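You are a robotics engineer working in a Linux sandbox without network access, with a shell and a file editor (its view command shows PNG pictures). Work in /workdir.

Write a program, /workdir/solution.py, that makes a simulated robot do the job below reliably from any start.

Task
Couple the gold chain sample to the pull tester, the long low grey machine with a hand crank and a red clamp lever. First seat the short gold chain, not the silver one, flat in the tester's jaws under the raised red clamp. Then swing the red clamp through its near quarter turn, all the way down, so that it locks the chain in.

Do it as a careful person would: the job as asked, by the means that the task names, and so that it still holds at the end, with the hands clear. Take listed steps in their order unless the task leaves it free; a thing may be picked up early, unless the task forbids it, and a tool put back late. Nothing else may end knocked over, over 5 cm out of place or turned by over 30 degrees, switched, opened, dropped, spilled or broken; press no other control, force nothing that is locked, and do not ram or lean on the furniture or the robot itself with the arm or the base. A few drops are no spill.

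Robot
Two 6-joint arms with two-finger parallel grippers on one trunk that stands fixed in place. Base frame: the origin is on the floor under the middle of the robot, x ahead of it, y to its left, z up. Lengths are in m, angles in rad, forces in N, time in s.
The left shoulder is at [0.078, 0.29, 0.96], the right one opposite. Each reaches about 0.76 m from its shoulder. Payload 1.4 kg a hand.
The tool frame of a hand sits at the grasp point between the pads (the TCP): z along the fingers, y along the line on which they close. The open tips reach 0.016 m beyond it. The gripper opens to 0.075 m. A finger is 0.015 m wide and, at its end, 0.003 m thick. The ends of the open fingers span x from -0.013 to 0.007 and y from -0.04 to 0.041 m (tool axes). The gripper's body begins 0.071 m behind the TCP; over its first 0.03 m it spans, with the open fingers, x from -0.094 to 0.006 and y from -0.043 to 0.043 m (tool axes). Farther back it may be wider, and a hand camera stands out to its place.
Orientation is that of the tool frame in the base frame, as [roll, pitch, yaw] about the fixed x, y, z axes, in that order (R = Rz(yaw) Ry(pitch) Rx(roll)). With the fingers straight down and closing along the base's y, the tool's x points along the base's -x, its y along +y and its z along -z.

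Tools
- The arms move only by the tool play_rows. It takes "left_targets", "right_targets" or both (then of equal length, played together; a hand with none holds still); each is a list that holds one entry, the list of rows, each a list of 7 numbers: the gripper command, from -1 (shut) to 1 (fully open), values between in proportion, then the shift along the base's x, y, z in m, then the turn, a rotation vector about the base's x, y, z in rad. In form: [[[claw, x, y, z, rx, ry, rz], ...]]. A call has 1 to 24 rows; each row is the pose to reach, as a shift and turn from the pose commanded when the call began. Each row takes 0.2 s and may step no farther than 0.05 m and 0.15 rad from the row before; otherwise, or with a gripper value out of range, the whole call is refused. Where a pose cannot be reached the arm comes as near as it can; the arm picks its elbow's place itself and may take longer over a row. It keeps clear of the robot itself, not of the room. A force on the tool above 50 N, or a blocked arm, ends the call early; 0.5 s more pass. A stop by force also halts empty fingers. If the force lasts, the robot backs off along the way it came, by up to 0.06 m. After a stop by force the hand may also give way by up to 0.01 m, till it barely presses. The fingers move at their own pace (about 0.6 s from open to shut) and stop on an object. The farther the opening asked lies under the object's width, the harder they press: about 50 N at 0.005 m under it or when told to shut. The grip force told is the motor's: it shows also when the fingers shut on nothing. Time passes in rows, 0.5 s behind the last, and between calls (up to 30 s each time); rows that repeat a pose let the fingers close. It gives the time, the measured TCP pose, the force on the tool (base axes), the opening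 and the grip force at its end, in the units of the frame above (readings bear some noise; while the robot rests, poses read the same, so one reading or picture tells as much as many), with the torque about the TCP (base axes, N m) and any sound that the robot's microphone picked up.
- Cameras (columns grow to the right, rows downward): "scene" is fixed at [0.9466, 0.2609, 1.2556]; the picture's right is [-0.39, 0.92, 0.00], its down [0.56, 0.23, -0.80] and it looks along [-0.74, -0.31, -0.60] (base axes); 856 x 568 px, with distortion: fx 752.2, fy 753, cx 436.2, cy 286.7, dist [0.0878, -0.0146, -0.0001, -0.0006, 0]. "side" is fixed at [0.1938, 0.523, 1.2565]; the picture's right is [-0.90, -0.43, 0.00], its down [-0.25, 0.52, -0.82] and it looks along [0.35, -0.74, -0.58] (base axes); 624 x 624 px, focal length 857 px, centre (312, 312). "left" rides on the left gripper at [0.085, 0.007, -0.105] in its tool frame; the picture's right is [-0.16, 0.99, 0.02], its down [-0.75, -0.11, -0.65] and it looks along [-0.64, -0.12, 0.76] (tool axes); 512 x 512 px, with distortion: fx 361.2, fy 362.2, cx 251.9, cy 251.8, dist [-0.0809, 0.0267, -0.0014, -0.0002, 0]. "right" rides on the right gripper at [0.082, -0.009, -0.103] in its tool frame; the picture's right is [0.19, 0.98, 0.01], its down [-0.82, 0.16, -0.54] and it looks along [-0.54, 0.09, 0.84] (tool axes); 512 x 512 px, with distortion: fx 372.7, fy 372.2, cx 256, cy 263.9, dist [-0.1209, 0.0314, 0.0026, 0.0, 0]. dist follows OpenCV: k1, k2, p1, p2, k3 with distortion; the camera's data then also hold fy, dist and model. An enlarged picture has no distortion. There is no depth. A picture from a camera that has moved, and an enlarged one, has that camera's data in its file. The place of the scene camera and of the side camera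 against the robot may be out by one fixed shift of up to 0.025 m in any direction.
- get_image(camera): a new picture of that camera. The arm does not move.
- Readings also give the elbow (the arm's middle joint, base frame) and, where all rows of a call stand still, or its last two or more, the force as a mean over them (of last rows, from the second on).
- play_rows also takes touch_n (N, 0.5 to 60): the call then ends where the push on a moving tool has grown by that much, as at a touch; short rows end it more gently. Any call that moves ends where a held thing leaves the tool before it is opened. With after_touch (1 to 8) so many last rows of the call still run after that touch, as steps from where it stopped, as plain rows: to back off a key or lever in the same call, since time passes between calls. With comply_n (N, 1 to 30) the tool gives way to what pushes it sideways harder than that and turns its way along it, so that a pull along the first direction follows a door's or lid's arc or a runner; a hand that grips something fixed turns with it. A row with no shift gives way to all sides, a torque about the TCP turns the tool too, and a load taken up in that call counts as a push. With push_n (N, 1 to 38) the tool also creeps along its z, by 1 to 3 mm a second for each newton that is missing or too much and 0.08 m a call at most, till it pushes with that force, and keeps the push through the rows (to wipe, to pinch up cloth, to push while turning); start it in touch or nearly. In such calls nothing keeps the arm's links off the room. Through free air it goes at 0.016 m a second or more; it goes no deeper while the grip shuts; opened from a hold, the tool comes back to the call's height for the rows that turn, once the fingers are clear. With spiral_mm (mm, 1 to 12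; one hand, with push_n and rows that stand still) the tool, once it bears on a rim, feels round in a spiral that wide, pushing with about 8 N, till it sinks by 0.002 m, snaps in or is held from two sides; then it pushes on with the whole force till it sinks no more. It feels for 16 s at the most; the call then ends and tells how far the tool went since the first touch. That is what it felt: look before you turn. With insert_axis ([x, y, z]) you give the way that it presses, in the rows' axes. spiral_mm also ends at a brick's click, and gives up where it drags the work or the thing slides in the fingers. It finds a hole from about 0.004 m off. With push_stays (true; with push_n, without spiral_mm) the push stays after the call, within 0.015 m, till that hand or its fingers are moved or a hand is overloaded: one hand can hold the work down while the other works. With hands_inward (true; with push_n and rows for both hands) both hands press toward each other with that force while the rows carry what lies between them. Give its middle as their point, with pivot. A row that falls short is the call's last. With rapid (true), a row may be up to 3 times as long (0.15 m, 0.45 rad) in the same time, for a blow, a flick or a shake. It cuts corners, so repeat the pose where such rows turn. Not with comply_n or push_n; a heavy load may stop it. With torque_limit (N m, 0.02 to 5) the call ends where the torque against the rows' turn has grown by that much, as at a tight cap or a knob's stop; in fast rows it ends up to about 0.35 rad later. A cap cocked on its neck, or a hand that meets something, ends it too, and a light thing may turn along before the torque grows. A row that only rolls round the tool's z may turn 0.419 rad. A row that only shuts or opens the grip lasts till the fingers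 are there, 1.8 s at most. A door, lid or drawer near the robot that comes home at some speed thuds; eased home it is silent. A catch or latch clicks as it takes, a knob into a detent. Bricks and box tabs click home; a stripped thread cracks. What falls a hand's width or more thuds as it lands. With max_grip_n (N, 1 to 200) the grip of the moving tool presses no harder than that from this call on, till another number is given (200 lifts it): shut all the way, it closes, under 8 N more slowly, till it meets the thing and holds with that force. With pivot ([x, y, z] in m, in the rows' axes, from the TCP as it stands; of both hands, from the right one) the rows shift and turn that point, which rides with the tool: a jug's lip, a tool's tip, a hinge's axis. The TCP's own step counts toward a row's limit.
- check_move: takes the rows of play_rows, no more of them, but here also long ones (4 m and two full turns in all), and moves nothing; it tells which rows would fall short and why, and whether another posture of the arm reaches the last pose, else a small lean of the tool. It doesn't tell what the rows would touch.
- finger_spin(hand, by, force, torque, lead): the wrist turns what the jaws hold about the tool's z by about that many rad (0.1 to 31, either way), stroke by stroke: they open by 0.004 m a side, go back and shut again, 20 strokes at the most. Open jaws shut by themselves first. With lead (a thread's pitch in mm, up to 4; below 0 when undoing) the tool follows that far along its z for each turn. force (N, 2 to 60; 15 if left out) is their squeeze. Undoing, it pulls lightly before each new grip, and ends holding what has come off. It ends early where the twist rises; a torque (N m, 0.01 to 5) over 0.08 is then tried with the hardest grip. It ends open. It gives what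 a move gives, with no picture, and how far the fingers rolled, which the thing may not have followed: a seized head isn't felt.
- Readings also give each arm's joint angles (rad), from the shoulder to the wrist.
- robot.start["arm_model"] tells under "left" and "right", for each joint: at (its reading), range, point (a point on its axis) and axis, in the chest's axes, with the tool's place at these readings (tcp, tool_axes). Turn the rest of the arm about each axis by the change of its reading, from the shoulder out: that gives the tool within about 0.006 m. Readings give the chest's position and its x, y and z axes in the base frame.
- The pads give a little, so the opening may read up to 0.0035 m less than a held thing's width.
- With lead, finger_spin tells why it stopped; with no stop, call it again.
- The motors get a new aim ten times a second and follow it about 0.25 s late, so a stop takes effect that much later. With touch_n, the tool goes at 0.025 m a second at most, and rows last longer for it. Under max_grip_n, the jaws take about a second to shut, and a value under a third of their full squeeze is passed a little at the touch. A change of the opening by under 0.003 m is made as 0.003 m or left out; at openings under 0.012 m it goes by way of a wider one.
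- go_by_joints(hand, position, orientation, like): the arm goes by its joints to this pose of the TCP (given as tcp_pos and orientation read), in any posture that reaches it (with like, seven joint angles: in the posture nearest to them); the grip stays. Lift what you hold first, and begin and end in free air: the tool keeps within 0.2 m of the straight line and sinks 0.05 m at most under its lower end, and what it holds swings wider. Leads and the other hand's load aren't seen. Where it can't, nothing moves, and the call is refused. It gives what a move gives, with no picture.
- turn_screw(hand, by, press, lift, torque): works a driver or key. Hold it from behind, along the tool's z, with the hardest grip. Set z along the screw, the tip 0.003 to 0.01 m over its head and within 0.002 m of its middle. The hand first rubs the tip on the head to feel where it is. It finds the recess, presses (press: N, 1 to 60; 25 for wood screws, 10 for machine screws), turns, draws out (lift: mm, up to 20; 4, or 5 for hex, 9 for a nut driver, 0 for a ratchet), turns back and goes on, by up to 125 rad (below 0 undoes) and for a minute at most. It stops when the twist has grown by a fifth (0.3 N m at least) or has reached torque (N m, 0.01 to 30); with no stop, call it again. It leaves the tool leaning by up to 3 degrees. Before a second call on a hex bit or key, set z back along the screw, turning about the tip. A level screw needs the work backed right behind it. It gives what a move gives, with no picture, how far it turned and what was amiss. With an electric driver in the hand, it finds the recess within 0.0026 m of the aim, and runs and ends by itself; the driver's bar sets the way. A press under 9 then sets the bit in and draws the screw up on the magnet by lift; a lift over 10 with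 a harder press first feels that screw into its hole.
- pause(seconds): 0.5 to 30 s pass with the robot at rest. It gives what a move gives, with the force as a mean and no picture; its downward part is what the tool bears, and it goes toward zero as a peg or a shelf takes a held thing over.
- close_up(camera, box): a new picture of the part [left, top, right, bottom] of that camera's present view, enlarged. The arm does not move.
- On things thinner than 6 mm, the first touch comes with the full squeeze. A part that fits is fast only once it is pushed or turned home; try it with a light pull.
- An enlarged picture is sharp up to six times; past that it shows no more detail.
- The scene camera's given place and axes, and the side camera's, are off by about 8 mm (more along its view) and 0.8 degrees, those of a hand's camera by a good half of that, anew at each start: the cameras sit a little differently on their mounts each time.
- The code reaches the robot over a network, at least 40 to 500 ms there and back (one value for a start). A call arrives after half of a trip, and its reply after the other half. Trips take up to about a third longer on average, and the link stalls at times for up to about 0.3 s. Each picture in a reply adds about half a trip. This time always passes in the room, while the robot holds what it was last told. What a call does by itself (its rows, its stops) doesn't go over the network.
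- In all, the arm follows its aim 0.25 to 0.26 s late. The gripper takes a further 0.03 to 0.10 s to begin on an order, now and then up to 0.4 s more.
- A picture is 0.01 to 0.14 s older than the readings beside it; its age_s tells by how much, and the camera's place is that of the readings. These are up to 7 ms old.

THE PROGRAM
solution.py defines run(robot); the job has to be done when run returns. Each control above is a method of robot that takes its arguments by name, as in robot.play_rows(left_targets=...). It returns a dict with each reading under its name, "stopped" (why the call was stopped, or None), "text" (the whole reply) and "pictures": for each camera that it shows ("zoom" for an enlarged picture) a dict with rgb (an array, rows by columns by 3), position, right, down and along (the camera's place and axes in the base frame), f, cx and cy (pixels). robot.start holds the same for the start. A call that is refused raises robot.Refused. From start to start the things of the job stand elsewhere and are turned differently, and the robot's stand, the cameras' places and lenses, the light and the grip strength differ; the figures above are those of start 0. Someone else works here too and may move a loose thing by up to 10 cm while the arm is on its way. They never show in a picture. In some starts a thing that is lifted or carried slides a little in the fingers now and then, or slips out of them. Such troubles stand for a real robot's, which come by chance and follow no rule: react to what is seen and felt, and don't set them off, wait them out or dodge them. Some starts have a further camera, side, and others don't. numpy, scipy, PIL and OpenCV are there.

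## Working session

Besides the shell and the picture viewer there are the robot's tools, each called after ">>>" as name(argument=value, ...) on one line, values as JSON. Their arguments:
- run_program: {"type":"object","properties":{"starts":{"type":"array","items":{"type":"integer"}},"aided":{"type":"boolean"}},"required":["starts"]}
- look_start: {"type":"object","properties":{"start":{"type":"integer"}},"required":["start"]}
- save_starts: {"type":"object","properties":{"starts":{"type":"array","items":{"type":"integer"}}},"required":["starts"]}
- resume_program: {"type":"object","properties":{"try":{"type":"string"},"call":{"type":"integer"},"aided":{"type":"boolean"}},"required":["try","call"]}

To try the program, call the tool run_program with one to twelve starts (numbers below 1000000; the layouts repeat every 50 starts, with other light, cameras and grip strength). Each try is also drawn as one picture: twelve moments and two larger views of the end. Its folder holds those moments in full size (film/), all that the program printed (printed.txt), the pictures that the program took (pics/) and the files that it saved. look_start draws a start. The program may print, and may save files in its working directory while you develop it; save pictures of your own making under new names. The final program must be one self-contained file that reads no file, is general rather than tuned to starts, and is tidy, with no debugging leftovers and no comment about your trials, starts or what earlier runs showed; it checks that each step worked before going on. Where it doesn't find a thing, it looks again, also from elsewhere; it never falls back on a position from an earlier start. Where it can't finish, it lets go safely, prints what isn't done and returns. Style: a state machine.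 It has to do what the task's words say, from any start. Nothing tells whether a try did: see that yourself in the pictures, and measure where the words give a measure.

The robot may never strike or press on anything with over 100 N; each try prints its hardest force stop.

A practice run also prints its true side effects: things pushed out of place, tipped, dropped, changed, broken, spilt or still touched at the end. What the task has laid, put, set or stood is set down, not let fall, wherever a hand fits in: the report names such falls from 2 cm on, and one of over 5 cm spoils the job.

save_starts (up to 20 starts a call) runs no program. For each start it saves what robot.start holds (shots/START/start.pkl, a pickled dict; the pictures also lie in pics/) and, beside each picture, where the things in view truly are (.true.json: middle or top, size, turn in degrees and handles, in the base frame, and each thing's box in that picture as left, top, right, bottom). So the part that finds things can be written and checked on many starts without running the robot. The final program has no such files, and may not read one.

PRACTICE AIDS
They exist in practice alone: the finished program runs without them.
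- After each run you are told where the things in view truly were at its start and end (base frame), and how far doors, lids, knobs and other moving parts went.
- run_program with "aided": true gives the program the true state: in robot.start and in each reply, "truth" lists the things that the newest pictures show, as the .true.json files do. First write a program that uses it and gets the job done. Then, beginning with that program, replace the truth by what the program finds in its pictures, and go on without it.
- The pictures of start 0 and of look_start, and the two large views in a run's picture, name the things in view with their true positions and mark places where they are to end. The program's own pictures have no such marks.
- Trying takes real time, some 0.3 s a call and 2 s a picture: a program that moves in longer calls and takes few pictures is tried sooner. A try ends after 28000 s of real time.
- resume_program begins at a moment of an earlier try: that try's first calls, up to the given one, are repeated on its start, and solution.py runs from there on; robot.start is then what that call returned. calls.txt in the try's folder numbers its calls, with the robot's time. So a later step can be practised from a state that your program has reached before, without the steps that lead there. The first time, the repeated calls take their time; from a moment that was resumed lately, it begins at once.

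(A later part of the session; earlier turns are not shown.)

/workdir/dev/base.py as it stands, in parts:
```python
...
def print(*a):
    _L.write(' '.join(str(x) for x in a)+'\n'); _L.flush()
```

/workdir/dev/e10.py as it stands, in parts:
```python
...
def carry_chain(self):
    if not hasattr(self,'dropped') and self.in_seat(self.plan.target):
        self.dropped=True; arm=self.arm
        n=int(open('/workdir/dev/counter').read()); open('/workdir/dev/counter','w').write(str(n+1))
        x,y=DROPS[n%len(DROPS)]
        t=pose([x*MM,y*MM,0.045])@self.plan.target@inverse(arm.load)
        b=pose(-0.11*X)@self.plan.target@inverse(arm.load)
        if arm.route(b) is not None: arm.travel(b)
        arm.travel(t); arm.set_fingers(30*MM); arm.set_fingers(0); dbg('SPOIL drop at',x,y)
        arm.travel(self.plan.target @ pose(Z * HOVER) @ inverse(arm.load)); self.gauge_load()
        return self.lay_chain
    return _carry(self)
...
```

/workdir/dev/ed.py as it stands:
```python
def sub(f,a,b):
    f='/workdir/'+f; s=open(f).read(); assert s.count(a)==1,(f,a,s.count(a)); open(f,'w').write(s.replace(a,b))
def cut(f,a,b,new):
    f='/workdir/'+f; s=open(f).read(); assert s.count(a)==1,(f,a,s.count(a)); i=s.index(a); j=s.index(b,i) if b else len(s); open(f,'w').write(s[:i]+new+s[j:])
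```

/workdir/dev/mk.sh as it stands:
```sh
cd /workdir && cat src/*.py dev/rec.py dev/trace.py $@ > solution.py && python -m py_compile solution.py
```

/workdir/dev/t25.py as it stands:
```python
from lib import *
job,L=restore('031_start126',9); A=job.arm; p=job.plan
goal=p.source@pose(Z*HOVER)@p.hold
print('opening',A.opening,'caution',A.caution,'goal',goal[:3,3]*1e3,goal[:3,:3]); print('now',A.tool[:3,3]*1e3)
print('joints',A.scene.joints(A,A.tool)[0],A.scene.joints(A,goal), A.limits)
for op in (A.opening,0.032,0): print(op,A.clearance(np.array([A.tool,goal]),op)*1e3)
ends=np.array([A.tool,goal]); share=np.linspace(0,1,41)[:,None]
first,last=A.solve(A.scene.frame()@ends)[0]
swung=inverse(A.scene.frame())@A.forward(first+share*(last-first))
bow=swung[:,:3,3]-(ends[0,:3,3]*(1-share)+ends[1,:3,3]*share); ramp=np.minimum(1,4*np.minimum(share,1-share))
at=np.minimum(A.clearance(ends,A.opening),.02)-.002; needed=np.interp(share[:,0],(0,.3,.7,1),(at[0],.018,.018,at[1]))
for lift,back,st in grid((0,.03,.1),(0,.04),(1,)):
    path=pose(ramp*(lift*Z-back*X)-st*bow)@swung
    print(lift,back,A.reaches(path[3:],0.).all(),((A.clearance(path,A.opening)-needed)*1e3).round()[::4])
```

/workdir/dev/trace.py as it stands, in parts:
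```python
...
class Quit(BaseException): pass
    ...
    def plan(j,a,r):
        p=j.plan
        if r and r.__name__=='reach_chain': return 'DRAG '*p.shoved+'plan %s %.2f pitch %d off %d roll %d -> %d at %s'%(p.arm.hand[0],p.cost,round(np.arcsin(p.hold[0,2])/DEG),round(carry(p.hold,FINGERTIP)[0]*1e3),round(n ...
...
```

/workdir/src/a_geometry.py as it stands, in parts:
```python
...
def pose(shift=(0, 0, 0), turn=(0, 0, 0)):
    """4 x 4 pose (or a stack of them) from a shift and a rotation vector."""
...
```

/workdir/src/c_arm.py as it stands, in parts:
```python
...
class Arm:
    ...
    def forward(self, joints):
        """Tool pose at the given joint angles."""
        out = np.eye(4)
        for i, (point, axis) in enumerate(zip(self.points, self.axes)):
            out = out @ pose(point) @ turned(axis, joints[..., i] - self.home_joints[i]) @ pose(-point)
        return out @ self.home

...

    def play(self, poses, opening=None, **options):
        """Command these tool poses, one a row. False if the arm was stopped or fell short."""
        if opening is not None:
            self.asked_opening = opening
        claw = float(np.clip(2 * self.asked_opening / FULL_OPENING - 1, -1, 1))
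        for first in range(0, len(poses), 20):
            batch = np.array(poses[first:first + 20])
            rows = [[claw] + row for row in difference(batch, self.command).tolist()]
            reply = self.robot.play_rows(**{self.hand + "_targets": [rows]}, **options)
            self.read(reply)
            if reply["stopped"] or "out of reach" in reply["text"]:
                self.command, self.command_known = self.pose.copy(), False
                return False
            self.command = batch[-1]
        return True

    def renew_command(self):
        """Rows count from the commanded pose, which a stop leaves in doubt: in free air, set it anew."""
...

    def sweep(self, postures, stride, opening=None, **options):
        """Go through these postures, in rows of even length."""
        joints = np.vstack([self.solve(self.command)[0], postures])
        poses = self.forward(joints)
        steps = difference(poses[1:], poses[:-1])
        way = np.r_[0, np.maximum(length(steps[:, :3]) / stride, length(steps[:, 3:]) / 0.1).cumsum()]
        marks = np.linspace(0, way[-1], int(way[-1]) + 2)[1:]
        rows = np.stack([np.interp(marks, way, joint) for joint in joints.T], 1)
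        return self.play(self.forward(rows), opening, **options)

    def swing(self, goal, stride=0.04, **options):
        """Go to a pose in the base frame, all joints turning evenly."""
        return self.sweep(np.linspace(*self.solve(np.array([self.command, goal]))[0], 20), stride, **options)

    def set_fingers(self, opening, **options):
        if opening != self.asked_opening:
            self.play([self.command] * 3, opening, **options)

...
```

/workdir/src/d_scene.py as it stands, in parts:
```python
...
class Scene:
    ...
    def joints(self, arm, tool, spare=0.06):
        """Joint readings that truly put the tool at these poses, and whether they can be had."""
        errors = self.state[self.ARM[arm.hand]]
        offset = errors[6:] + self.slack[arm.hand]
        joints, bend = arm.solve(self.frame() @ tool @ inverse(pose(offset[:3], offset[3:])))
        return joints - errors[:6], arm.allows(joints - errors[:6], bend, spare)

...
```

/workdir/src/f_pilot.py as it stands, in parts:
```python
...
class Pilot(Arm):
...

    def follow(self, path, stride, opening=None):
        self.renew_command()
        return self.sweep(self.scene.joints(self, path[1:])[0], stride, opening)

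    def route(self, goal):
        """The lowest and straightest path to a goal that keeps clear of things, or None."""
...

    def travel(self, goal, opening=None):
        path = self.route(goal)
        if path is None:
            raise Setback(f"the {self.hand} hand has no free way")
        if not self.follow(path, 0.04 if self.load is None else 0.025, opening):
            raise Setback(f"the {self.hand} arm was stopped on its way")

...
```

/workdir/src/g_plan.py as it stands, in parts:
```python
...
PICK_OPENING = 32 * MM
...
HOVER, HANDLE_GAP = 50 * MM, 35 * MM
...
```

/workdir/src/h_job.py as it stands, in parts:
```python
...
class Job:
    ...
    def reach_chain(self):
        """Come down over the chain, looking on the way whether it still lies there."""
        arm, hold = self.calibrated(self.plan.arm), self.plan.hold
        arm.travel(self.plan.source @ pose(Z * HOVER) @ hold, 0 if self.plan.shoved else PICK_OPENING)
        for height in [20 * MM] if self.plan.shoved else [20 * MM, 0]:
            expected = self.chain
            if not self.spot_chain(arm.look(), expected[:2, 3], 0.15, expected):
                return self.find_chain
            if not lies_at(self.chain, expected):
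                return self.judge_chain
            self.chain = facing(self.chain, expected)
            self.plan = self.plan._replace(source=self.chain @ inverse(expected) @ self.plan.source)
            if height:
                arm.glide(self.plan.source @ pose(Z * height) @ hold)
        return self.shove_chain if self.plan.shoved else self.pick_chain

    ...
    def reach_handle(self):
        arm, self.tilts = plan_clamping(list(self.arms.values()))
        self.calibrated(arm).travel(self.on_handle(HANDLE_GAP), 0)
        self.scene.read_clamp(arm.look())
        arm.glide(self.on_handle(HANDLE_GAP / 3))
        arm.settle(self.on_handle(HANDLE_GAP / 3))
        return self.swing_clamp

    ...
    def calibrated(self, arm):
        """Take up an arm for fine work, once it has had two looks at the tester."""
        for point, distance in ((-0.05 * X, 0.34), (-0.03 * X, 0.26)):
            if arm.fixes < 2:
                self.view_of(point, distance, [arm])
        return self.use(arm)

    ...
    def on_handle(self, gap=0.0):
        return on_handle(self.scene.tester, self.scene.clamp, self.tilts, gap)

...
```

```bash
cd /workdir && python - <<'EOF'
import sys; sys.path.insert(0,'/workdir/dev')
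from ed import *
f='src/f_pilot.py'
sub(f,'''    def follow(self, path, stride, opening=None):
        self.renew_command()
        return self.sweep(self.scene.joints(self, path[1:])[0], stride, opening)
''','''    def follow(self, path, stride):
        self.renew_command()
        return self.sweep(self.scene.joints(self, path[1:])[0], stride)
''')
sub(f,'def travel(self, goal, opening=None):','def travel(self, goal):')
sub(f,'0.04 if self.load is None else 0.025, opening):','0.04 if self.load is None else 0.025):')
f='src/c_arm.py'
sub(f,'''    def play(self, poses, opening=None, **options):
        """Command these tool poses, one a row. False if the arm was stopped or fell short."""
        if opening is not None:
            self.asked_opening = opening
''','''    def play(self, poses, **options):
        """Command these tool poses, one a row. False if the arm was stopped or fell short."""
''')
sub(f,'def sweep(self, postures, stride, opening=None, **options):','def sweep(self, postures, stride):')
sub(f,'return self.play(self.forward(rows), opening, **options)','return self.play(self.forward(rows))')
sub(f,'def swing(self, goal, stride=0.04, **options):','def swing(self, goal, stride=0.04):')
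sub(f,'[0], 20), stride, **options)','[0], 20), stride)')
sub(f,'''            self.play([self.command] * 3, opening, **options)''','''            self.asked_opening = opening
            self.play([self.command] * 3, **options)''')
f='src/h_job.py'
sub(f,'''        arm.travel(self.plan.source @ pose(Z * HOVER) @ hold, 0 if self.plan.shoved else PICK_OPENING)
''','''        arm.set_fingers(0 if self.plan.shoved else PICK_OPENING)
        arm.travel(self.plan.source @ pose(Z * HOVER) @ hold)
''')
sub(f,'''        self.calibrated(arm).travel(self.on_handle(HANDLE_GAP), 0)
''','''        self.calibrated(arm).set_fingers(0)
        arm.travel(self.on_handle(HANDLE_GAP))
''')
EOF
grep -n "swing(\|\.play(\|sweep(" src/*.py | grep -v "def " | cut -c1-150; sh dev/mk.sh; cd dev; cat >> t25.py <<'EOF'
A.opening=0; print(A.route(goal) is not None)
EOF
python t25.py | tail -1
```

```text
src/c_arm.py:152:        return self.play(self.forward(rows))
src/c_arm.py:156:        return self.sweep(np.linspace(*self.solve(np.array([self.command, goal]))[0], 20), stride)
src/c_arm.py:161:            self.play([self.command] * 3, **options)
src/f_pilot.py:54:        return self.sweep(self.scene.joints(self, path[1:])[0], stride)
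src/f_pilot.py:84:        if not self.swing(self.forward(np.clip(joints, *self.limits)), 8 * MM):
src/f_pilot.py:90:        return self.swing(advanced(self.command, step), 4 * MM)
src/f_pilot.py:127:            self.swing(advanced(self.command, 0.8 * slack), 8 * MM)
src/f_pilot.py:134:        return any(self.swing(above @ tilted(25 * DEG + 1.8 * (out - 0.2))) for _ in range(2))
src/f_pilot.py:141:            if not (self.rise() and self.swing(self.rest)):
src/h_job.py:52:                arm.swing(pose((0.36, 0.14 * arm.side, arm.REST_HEIGHT), heading * arm.side * Z) @ tilted(tilt))
src/h_job.py:335:            arm.swing(arm.pose, 8 * MM)
True
```

>>> run_program(starts=[176,1019,2020,3022,40023,50024,612321,777725,900018,123404,85511,31414], aided=true)

```text
start 176: the program ran to its end; ended at 143 s after 94 calls; force stops 0; side effects: none; picture: runs/032_start176/film.png
truly, at the start (base frame, m): chain test length middle [0.557, 0.13, 0.771], turned -86.0 degrees; pull tester jaws top [0.617, -0.064, 0.82], turned -94.0 degrees; pull tester clamp middle [0.648, -0.067, 0.896], turned to 80.0 degrees (shut 0.0, open 80.0); chain test length middle [0.52, 0.492, 0.771], turned -94.0 degrees; magnifying glass middle [0.706, 0.452, 0.777], turned -104.0 degrees; pull tester power switch middle [0.636, 0.022, 0.876], turned to -0.0 degrees (shut 0.0, open 24.0); pull tester crank middle [0.604, -0.284, 0.833], turned to 0.0 degrees (shut 0.0, open 360.0)
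truly, at the end (base frame, m): chain test length middle [0.621, -0.065, 0.823], turned -93.0 degrees; pull tester jaws top [0.617, -0.064, 0.82], turned -94.0 degrees; pull tester clamp middle [0.597, -0.063, 0.841], turned to 0.1 degrees (shut 0.0, open 80.0); pull tester crank middle [0.604, -0.284, 0.833], turned to 0.0 degrees (shut 0.0, open 360.0); green pass tub middle [0.512, -0.574, 0.794], turned -62.0 degrees
truly, parts that move: pull tester clamp turns from 0 (shut) to 80 (open) degrees: 80 at the start, 0.1 to 80 on the way, 0.1 at the end; pull tester power switch turns from 0 (shut) to 24 (open) degrees: -0 at the start, -0 to -0 on the way, -0 at the end; pull tester crank turns from 0 (shut) to 360 (open) degrees: 0 at the start, 0 to 0 on the way, 0 at the end
Done: the gold chain lies in the jaws and the red clamp is down on it.

start 1019: the program ran to its end; ended at 127 s after 78 calls; force stops 0; side effects: none; picture: runs/032_start1019/film.png
truly, at the start (base frame, m): chain test length middle [0.456, 0.045, 0.729], turned 129.0 degrees; pull tester jaws top [0.556, -0.111, 0.776], turned -95.0 degrees; pull tester clamp middle [0.589, -0.114, 0.853], turned to 80.0 degrees (shut 0.0, open 80.0); chain test length middle [0.517, 0.344, 0.729], turned -95.0 degrees; pull tester crank middle [0.538, -0.341, 0.786], turned to 0.0 degrees (shut 0.0, open 360.0); pull tester power switch middle [0.578, -0.021, 0.829], turned to -0.0 degrees (shut 0.0, open 24.0)
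truly, at the end (base frame, m): chain test length middle [0.555, -0.111, 0.779], turned 83.0 degrees; pull tester jaws top [0.556, -0.111, 0.776], turned -95.0 degrees; pull tester clamp middle [0.535, -0.109, 0.796], turned to 0.2 degrees (shut 0.0, open 80.0); pull tester crank middle [0.538, -0.341, 0.786], turned to 0.0 degrees (shut 0.0, open 360.0); green pass tub middle [0.426, -0.573, 0.752], turned -86.0 degrees
truly, parts that move: pull tester clamp turns from 0 (shut) to 80 (open) degrees: 80 at the start, 0.2 to 80 on the way, 0.2 at the end; pull tester crank turns from 0 (shut) to 360 (open) degrees: 0 at the start, 0 to 0 on the way, 0 at the end; pull tester power switch turns from 0 (shut) to 24 (open) degrees: -0 at the start, -0 to -0 on the way, -0 at the end
Done: the gold chain lies in the jaws and the red clamp is down on it.

start 2020: the program ran to its end; ended at 119 s after 72 calls; force stops 0; side effects: none; picture: runs/032_start2020/film.png
truly, at the start (base frame, m): chain test length middle [0.426, 0.094, 0.723], turned 124.0 degrees; pull tester jaws top [0.603, -0.087, 0.768], turned -95.0 degrees; pull tester clamp middle [0.635, -0.09, 0.844], turned to 80.0 degrees (shut 0.0, open 80.0); chain test length middle [0.532, 0.52, 0.723], turned -95.0 degrees; pull tester power switch middle [0.625, 0.002, 0.819], turned to -0.0 degrees (shut 0.0, open 24.0)
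truly, at the end (base frame, m): chain test length middle [0.604, -0.087, 0.771], turned 84.0 degrees; pull tester jaws top [0.603, -0.087, 0.768], turned -95.0 degrees; pull tester clamp middle [0.582, -0.085, 0.788], turned to 0.2 degrees (shut 0.0, open 80.0); green pass tub middle [0.474, -0.516, 0.745], turned -123.0 degrees
truly, parts that move: pull tester clamp turns from 0 (shut) to 80 (open) degrees: 80 at the start, 0.1 to 80 on the way, 0.2 at the end; pull tester power switch turns from 0 (shut) to 24 (open) degrees: -0 at the start, -0 to -0 on the way, -0 at the end; pull tester crank turns from 0 (shut) to 360 (open) degrees: 0 at the start, 0 to 0 on the way, 0 at the end
Done: the gold chain lies in the jaws and the red clamp is down on it.

start 3022: the program ran to its end; ended at 114 s after 71 calls; force stops 0; side effects: none; picture: runs/032_start3022/film.png
truly, at the start (base frame, m): chain test length middle [0.538, 0.123, 0.756], turned 46.0 degrees; pull tester jaws top [0.555, -0.14, 0.805], turned -96.0 degrees; pull tester clamp middle [0.586, -0.143, 0.88], turned to 80.0 degrees (shut 0.0, open 80.0); chain test length middle [0.479, 0.388, 0.756], turned -96.0 degrees; pull tester power switch middle [0.577, -0.053, 0.86], turned to -0.0 degrees (shut 0.0, open 24.0); pull tester crank middle [0.535, -0.361, 0.817], turned to 0.0 degrees (shut 0.0, open 360.0); nickel tester power switch middle [0.584, 0.578, 0.851], turned to -0.0 degrees (shut 0.0, open 24.0); nickel tester test button middle [0.594, 0.629, 0.855], slid to -0.0 (shut 0.0, open 0.004)
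truly, at the end (base frame, m): chain test length middle [0.553, -0.138, 0.808], turned -95.0 degrees; pull tester jaws top [0.555, -0.14, 0.805], turned -96.0 degrees; pull tester clamp middle [0.535, -0.137, 0.825], turned to 0.1 degrees (shut 0.0, open 80.0); pull tester crank middle [0.535, -0.361, 0.817], turned to 0.0 degrees (shut 0.0, open 360.0); chain test length middle [0.479, 0.388, 0.756], turned -96.0 degrees; green pass tub middle [0.435, -0.583, 0.782], turned -41.0 degrees; nickel tester power switch middle [0.584, 0.578, 0.851], turned to -0.0 degrees (shut 0.0, open 24.0)
truly, parts that move: pull tester clamp turns from 0 (shut) to 80 (open) degrees: 80 at the start, 0 to 80 on the way, 0.1 at the end; pull tester power switch turns from 0 (shut) to 24 (open) degrees: -0 at the start, -0 to -0 on the way, -0 at the end; pull tester crank turns from 0 (shut) to 360 (open) degrees: 0 at the start, 0 to 0 on the way, 0 at the end; nickel tester power switch turns from 0 (shut) to 24 (open) degrees: -0 at the start, -0 to -0 on the way, -0 at the end; nickel tester test button slides from 0 (shut) to 4 (open) mm: -0 at the start, -0 to -0 on the way, -0 at the end
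Done: the gold chain lies in the jaws and the red clamp is down on it.

start 40023: the program ran to its end; ended at 147 s after 83 calls; force stops 0; side effects: none; picture: runs/032_start40023/film.png
truly, at the start (base frame, m): chain test length middle [0.525, 0.26, 0.719], turned -103.0 degrees; pull tester jaws top [0.584, 0.022, 0.764], turned -84.0 degrees; pull tester clamp middle [0.612, 0.025, 0.831], turned to 80.0 degrees (shut 0.0, open 80.0); chain test length middle [0.498, 0.377, 0.719], turned -84.0 degrees; pull tester power switch middle [0.587, 0.101, 0.813], turned to -0.0 degrees (shut 0.0, open 24.0); pull tester crank middle [0.609, -0.174, 0.775], turned to 0.0 degrees (shut 0.0, open 360.0)
truly, at the end (base frame, m): chain test length middle [0.585, 0.022, 0.766], turned -84.0 degrees; pull tester jaws top [0.584, 0.022, 0.764], turned -84.0 degrees; pull tester clamp middle [0.566, 0.02, 0.782], turned to 0.2 degrees (shut 0.0, open 80.0); chain test length middle [0.498, 0.377, 0.719], turned -84.0 degrees
truly, parts that move: pull tester clamp turns from 0 (shut) to 80 (open) degrees: 80 at the start, 0.2 to 80 on the way, 0.2 at the end; pull tester power switch turns from 0 (shut) to 24 (open) degrees: -0 at the start, -0 to -0 on the way, -0 at the end; pull tester crank turns from 0 (shut) to 360 (open) degrees: 0 at the start, 0 to 0 on the way, 0 at the end
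Done: the gold chain lies in the jaws and the red clamp is down on it.

start 50024: the program ran to its end; ended at 164 s after 103 calls; force stops 0; side effects: none; picture: runs/032_start50024/film.png
truly, at the start (base frame, m): chain test length middle [0.563, 0.147, 0.785], turned -148.0 degrees; pull tester jaws top [0.726, -0.106, 0.837], turned -96.0 degrees; pull tester clamp middle [0.759, -0.11, 0.915], turned to 80.0 degrees (shut 0.0, open 80.0); pull tester crank middle [0.704, -0.335, 0.85], turned to 0.0 degrees (shut 0.0, open 360.0); chain test length middle [0.645, 0.477, 0.785], turned -96.0 degrees; green pass tub middle [0.599, -0.613, 0.81], turned -126.0 degrees
truly, at the end (base frame, m): chain test length middle [0.724, -0.106, 0.84], turned -98.0 degrees; pull tester jaws top [0.726, -0.106, 0.837], turned -96.0 degrees; pull tester clamp middle [0.705, -0.104, 0.859], turned to 0.0 degrees (shut 0.0, open 80.0)
truly, parts that move: pull tester clamp turns from 0 (shut) to 80 (open) degrees: 80 at the start, 0 to 80 on the way, 0 at the end; pull tester crank turns from 0 (shut) to 360 (open) degrees: 0 at the start, 0 to 0 on the way, 0 at the end; pull tester power switch turns from 0 (shut) to 24 (open) degrees: -0 at the start, -0 to -0 on the way, -0 at the end
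Done: the gold chain lies in the jaws and the red clamp is down on it.

start 612321: the program ran to its end; ended at 154 s after 98 calls; force stops 0; side effects: none; picture: runs/032_start612321/film.png
truly, at the start (base frame, m): chain test length middle [0.501, 0.126, 0.64], turned 95.0 degrees; pull tester jaws top [0.572, -0.01, 0.681], turned -88.0 degrees; pull tester clamp middle [0.602, -0.009, 0.75], turned to 80.0 degrees (shut 0.0, open 80.0); pull tester power switch middle [0.581, 0.074, 0.727], turned to -0.0 degrees (shut 0.0, open 24.0); chain test length middle [0.421, 0.453, 0.64], turned -88.0 degrees; pull tester crank middle [0.583, -0.217, 0.689], turned to 0.0 degrees (shut 0.0, open 360.0)
truly, at the end (base frame, m): chain test length middle [0.569, -0.01, 0.683], turned 92.0 degrees; pull tester jaws top [0.572, -0.01, 0.681], turned -88.0 degrees; pull tester clamp middle [0.553, -0.01, 0.698], turned to 0.3 degrees (shut 0.0, open 80.0)
truly, parts that move: pull tester clamp turns from 0 (shut) to 80 (open) degrees: 80 at the start, 0.2 to 80 on the way, 0.3 at the end; pull tester power switch turns from 0 (shut) to 24 (open) degrees: -0 at the start, -0 to -0 on the way, -0 at the end; pull tester crank turns from 0 (shut) to 360 (open) degrees: 0 at the start, 0 to 0 on the way, 0 at the end; nickel tester power switch turns from 0 (shut) to 24 (open) degrees: -0 at the start, -0 to -0 on the way, -0 at the end; nickel tester test button slides from 0 (shut) to 4 (open) mm: -0 at the start, -0 to -0 on the way, -0 at the end
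Done: the gold chain lies in the jaws and the red clamp is down on it.

start 777725: the program ran to its end; ended at 98 s after 69 calls; force stops 0; side effects: none; picture: runs/032_start777725/film.png
truly, at the start (base frame, m): chain test length middle [0.45, 0.09, 0.779], turned 122.0 degrees; pull tester jaws top [0.63, -0.086, 0.825], turned -96.0 degrees; pull tester clamp middle [0.661, -0.089, 0.901], turned to 80.0 degrees (shut 0.0, open 80.0); pull tester crank middle [0.611, -0.307, 0.836], turned to 0.0 degrees (shut 0.0, open 360.0); chain test length middle [0.591, 0.362, 0.779], turned -96.0 degrees; green pass tub middle [0.503, -0.594, 0.804], turned -116.0 degrees; pull tester power switch middle [0.652, 0.001, 0.878], turned to -0.0 degrees (shut 0.0, open 24.0)
truly, at the end (base frame, m): chain test length middle [0.632, -0.085, 0.828], turned 84.0 degrees; pull tester jaws top [0.63, -0.086, 0.825], turned -96.0 degrees; pull tester clamp middle [0.61, -0.084, 0.845], turned to 0.1 degrees (shut 0.0, open 80.0); pull tester crank middle [0.611, -0.307, 0.836], turned to 0.0 degrees (shut 0.0, open 360.0); green pass tub middle [0.503, -0.594, 0.804], turned -116.0 degrees
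truly, parts that move: pull tester clamp turns from 0 (shut) to 80 (open) degrees: 80 at the start, 0 to 80 on the way, 0.1 at the end; pull tester crank turns from 0 (shut) to 360 (open) degrees: 0 at the start, 0 to 0 on the way, 0 at the end; pull tester power switch turns from 0 (shut) to 24 (open) degrees: -0 at the start, -0 to -0 on the way, -0 at the end
Done: the gold chain lies in the jaws and the red clamp is down on it.

start 900018: the program ran to its end; ended at 183 s after 104 calls; force stops 0; side effects: none; picture: runs/032_start900018/film.png
truly, at the start (base frame, m): chain test length middle [0.461, 0.196, 0.786], turned 97.0 degrees; pull tester jaws top [0.688, -0.137, 0.832], turned -88.0 degrees; pull tester clamp middle [0.72, -0.136, 0.907], turned to 80.0 degrees (shut 0.0, open 80.0); chain test length middle [0.541, 0.417, 0.786], turned -88.0 degrees; pull tester crank middle [0.698, -0.357, 0.843], turned to 0.0 degrees (shut 0.0, open 360.0); green pass tub middle [0.59, -0.55, 0.807], turned -84.0 degrees; nickel tester power switch middle [0.625, 0.572, 0.88], turned to -0.0 degrees (shut 0.0, open 24.0); pull tester power switch middle [0.699, -0.049, 0.885], turned to -0.0 degrees (shut 0.0, open 24.0); nickel tester test button middle [0.628, 0.624, 0.884], slid to -0.0 (shut 0.0, open 0.004); magnifying glass middle [0.791, 0.332, 0.792], turned -67.0 degrees
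truly, at the end (base frame, m): chain test length middle [0.687, -0.137, 0.835], turned 92.0 degrees; pull tester jaws top [0.688, -0.137, 0.832], turned -88.0 degrees; pull tester clamp middle [0.668, -0.138, 0.852], turned to 0.1 degrees (shut 0.0, open 80.0); chain test length middle [0.541, 0.417, 0.786], turned -88.0 degrees; nickel tester power switch middle [0.625, 0.572, 0.88], turned to -0.0 degrees (shut 0.0, open 24.0)
truly, parts that move: pull tester clamp turns from 0 (shut) to 80 (open) degrees: 80 at the start, 0.1 to 80 on the way, 0.1 at the end; pull tester crank turns from 0 (shut) to 360 (open) degrees: 0 at the start, 0 to 0 on the way, 0 at the end; nickel tester power switch turns from 0 (shut) to 24 (open) degrees: -0 at the start, -0 to -0 on the way, -0 at the end; pull tester power switch turns from 0 (shut) to 24 (open) degrees: -0 at the start, -0 to -0 on the way, -0 at the end; nickel tester test button slides from 0 (shut) to 4 (open) mm: -0 at the start, -0 to -0 on the way, -0 at the end
Done: the gold chain lies in the jaws and the red clamp is down on it.

start 123404: the program ran to its end; ended at 121 s after 74 calls; force stops 0; side effects: none; picture: runs/032_start123404/film.png
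truly, at the start (base frame, m): chain test length middle [0.479, 0.273, 0.723], turned 87.0 degrees; pull tester jaws top [0.552, -0.118, 0.766], turned -92.0 degrees; pull tester clamp middle [0.583, -0.119, 0.84], turned to 80.0 degrees (shut 0.0, open 80.0); pull tester crank middle [0.548, -0.339, 0.775], turned to 0.0 degrees (shut 0.0, open 360.0); pull tester power switch middle [0.567, -0.031, 0.815], turned to -0.0 degrees (shut 0.0, open 24.0); chain test length middle [0.447, 0.472, 0.723], turned -92.0 degrees
truly, at the end (base frame, m): chain test length middle [0.55, -0.121, 0.769], turned -93.0 degrees; pull tester jaws top [0.552, -0.118, 0.766], turned -92.0 degrees; pull tester clamp middle [0.531, -0.118, 0.785], turned to 0.1 degrees (shut 0.0, open 80.0); pull tester crank middle [0.548, -0.339, 0.775], turned to 0.0 degrees (shut 0.0, open 360.0); chain test length middle [0.447, 0.472, 0.723], turned -92.0 degrees
truly, parts that move: pull tester clamp turns from 0 (shut) to 80 (open) degrees: 80 at the start, 0.1 to 80 on the way, 0.1 at the end; pull tester crank turns from 0 (shut) to 360 (open) degrees: 0 at the start, 0 to 0 on the way, 0 at the end; pull tester power switch turns from 0 (shut) to 24 (open) degrees: -0 at the start, -0 to -0 on the way, -0 at the end; nickel tester power switch turns from 0 (shut) to 24 (open) degrees: -0 at the start, -0 to -0 on the way, -0 at the end
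Done: the gold chain lies in the jaws and the red clamp is down on it.

start 85511: the program ran to its end; ended at 106 s after 68 calls; force stops 0; side effects: none; picture: runs/032_start85511/film.png
truly, at the start (base frame, m): chain test length middle [0.379, -0.095, 0.719], turned 147.0 degrees; pull tester jaws top [0.558, -0.019, 0.765], turned -86.0 degrees; pull tester clamp middle [0.59, -0.017, 0.841], turned to 80.0 degrees (shut 0.0, open 80.0); pull tester power switch middle [0.564, 0.072, 0.817], turned to -0.0 degrees (shut 0.0, open 24.0); chain test length middle [0.398, 0.263, 0.719], turned -86.0 degrees; pull tester crank middle [0.579, -0.247, 0.775], turned to 0.0 degrees (shut 0.0, open 360.0)
truly, at the end (base frame, m): chain test length middle [0.557, -0.02, 0.768], turned 96.0 degrees; pull tester jaws top [0.558, -0.019, 0.765], turned -86.0 degrees; pull tester clamp middle [0.537, -0.021, 0.785], turned to 0.2 degrees (shut 0.0, open 80.0); chain test length middle [0.398, 0.263, 0.719], turned -86.0 degrees
truly, parts that move: pull tester clamp turns from 0 (shut) to 80 (open) degrees: 80 at the start, 0.2 to 80 on the way, 0.2 at the end; pull tester power switch turns from 0 (shut) to 24 (open) degrees: -0 at the start, -0 to -0 on the way, -0 at the end; pull tester crank turns from 0 (shut) to 360 (open) degrees: 0 at the start, 0 to 0 on the way, 0 at the end
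Done: the gold chain lies in the jaws and the red clamp is down on it.

start 31414: the program ran to its end; ended at 116 s after 61 calls; force stops 0; side effects: none; picture: runs/032_start31414/film.png
truly, at the start (base frame, m): chain test length middle [0.461, 0.036, 0.645], turned 128.0 degrees; pull tester jaws top [0.565, 0.014, 0.686], turned -88.0 degrees; pull tester clamp middle [0.594, 0.015, 0.754], turned to 80.0 degrees (shut 0.0, open 80.0); pull tester power switch middle [0.574, 0.096, 0.732], turned to -0.0 degrees (shut 0.0, open 24.0); chain test length middle [0.44, 0.194, 0.645], turned -88.0 degrees; pull tester crank middle [0.576, -0.191, 0.694], turned to 0.0 degrees (shut 0.0, open 360.0)
truly, at the end (base frame, m): chain test length middle [0.564, 0.013, 0.688], turned 95.0 degrees; pull tester jaws top [0.565, 0.014, 0.686], turned -88.0 degrees; pull tester clamp middle [0.547, 0.013, 0.703], turned to 0.1 degrees (shut 0.0, open 80.0)
truly, parts that move: pull tester clamp turns from 0 (shut) to 80 (open) degrees: 80 at the start, 0.1 to 80 on the way, 0.1 at the end; pull tester power switch turns from 0 (shut) to 24 (open) degrees: -0 at the start, -0 to -0 on the way, -0 at the end; pull tester crank turns from 0 (shut) to 360 (open) degrees: 0 at the start, 0 to 0 on the way, 0 at the end
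Done: the gold chain lies in the jaws and the red clamp is down on it.
```

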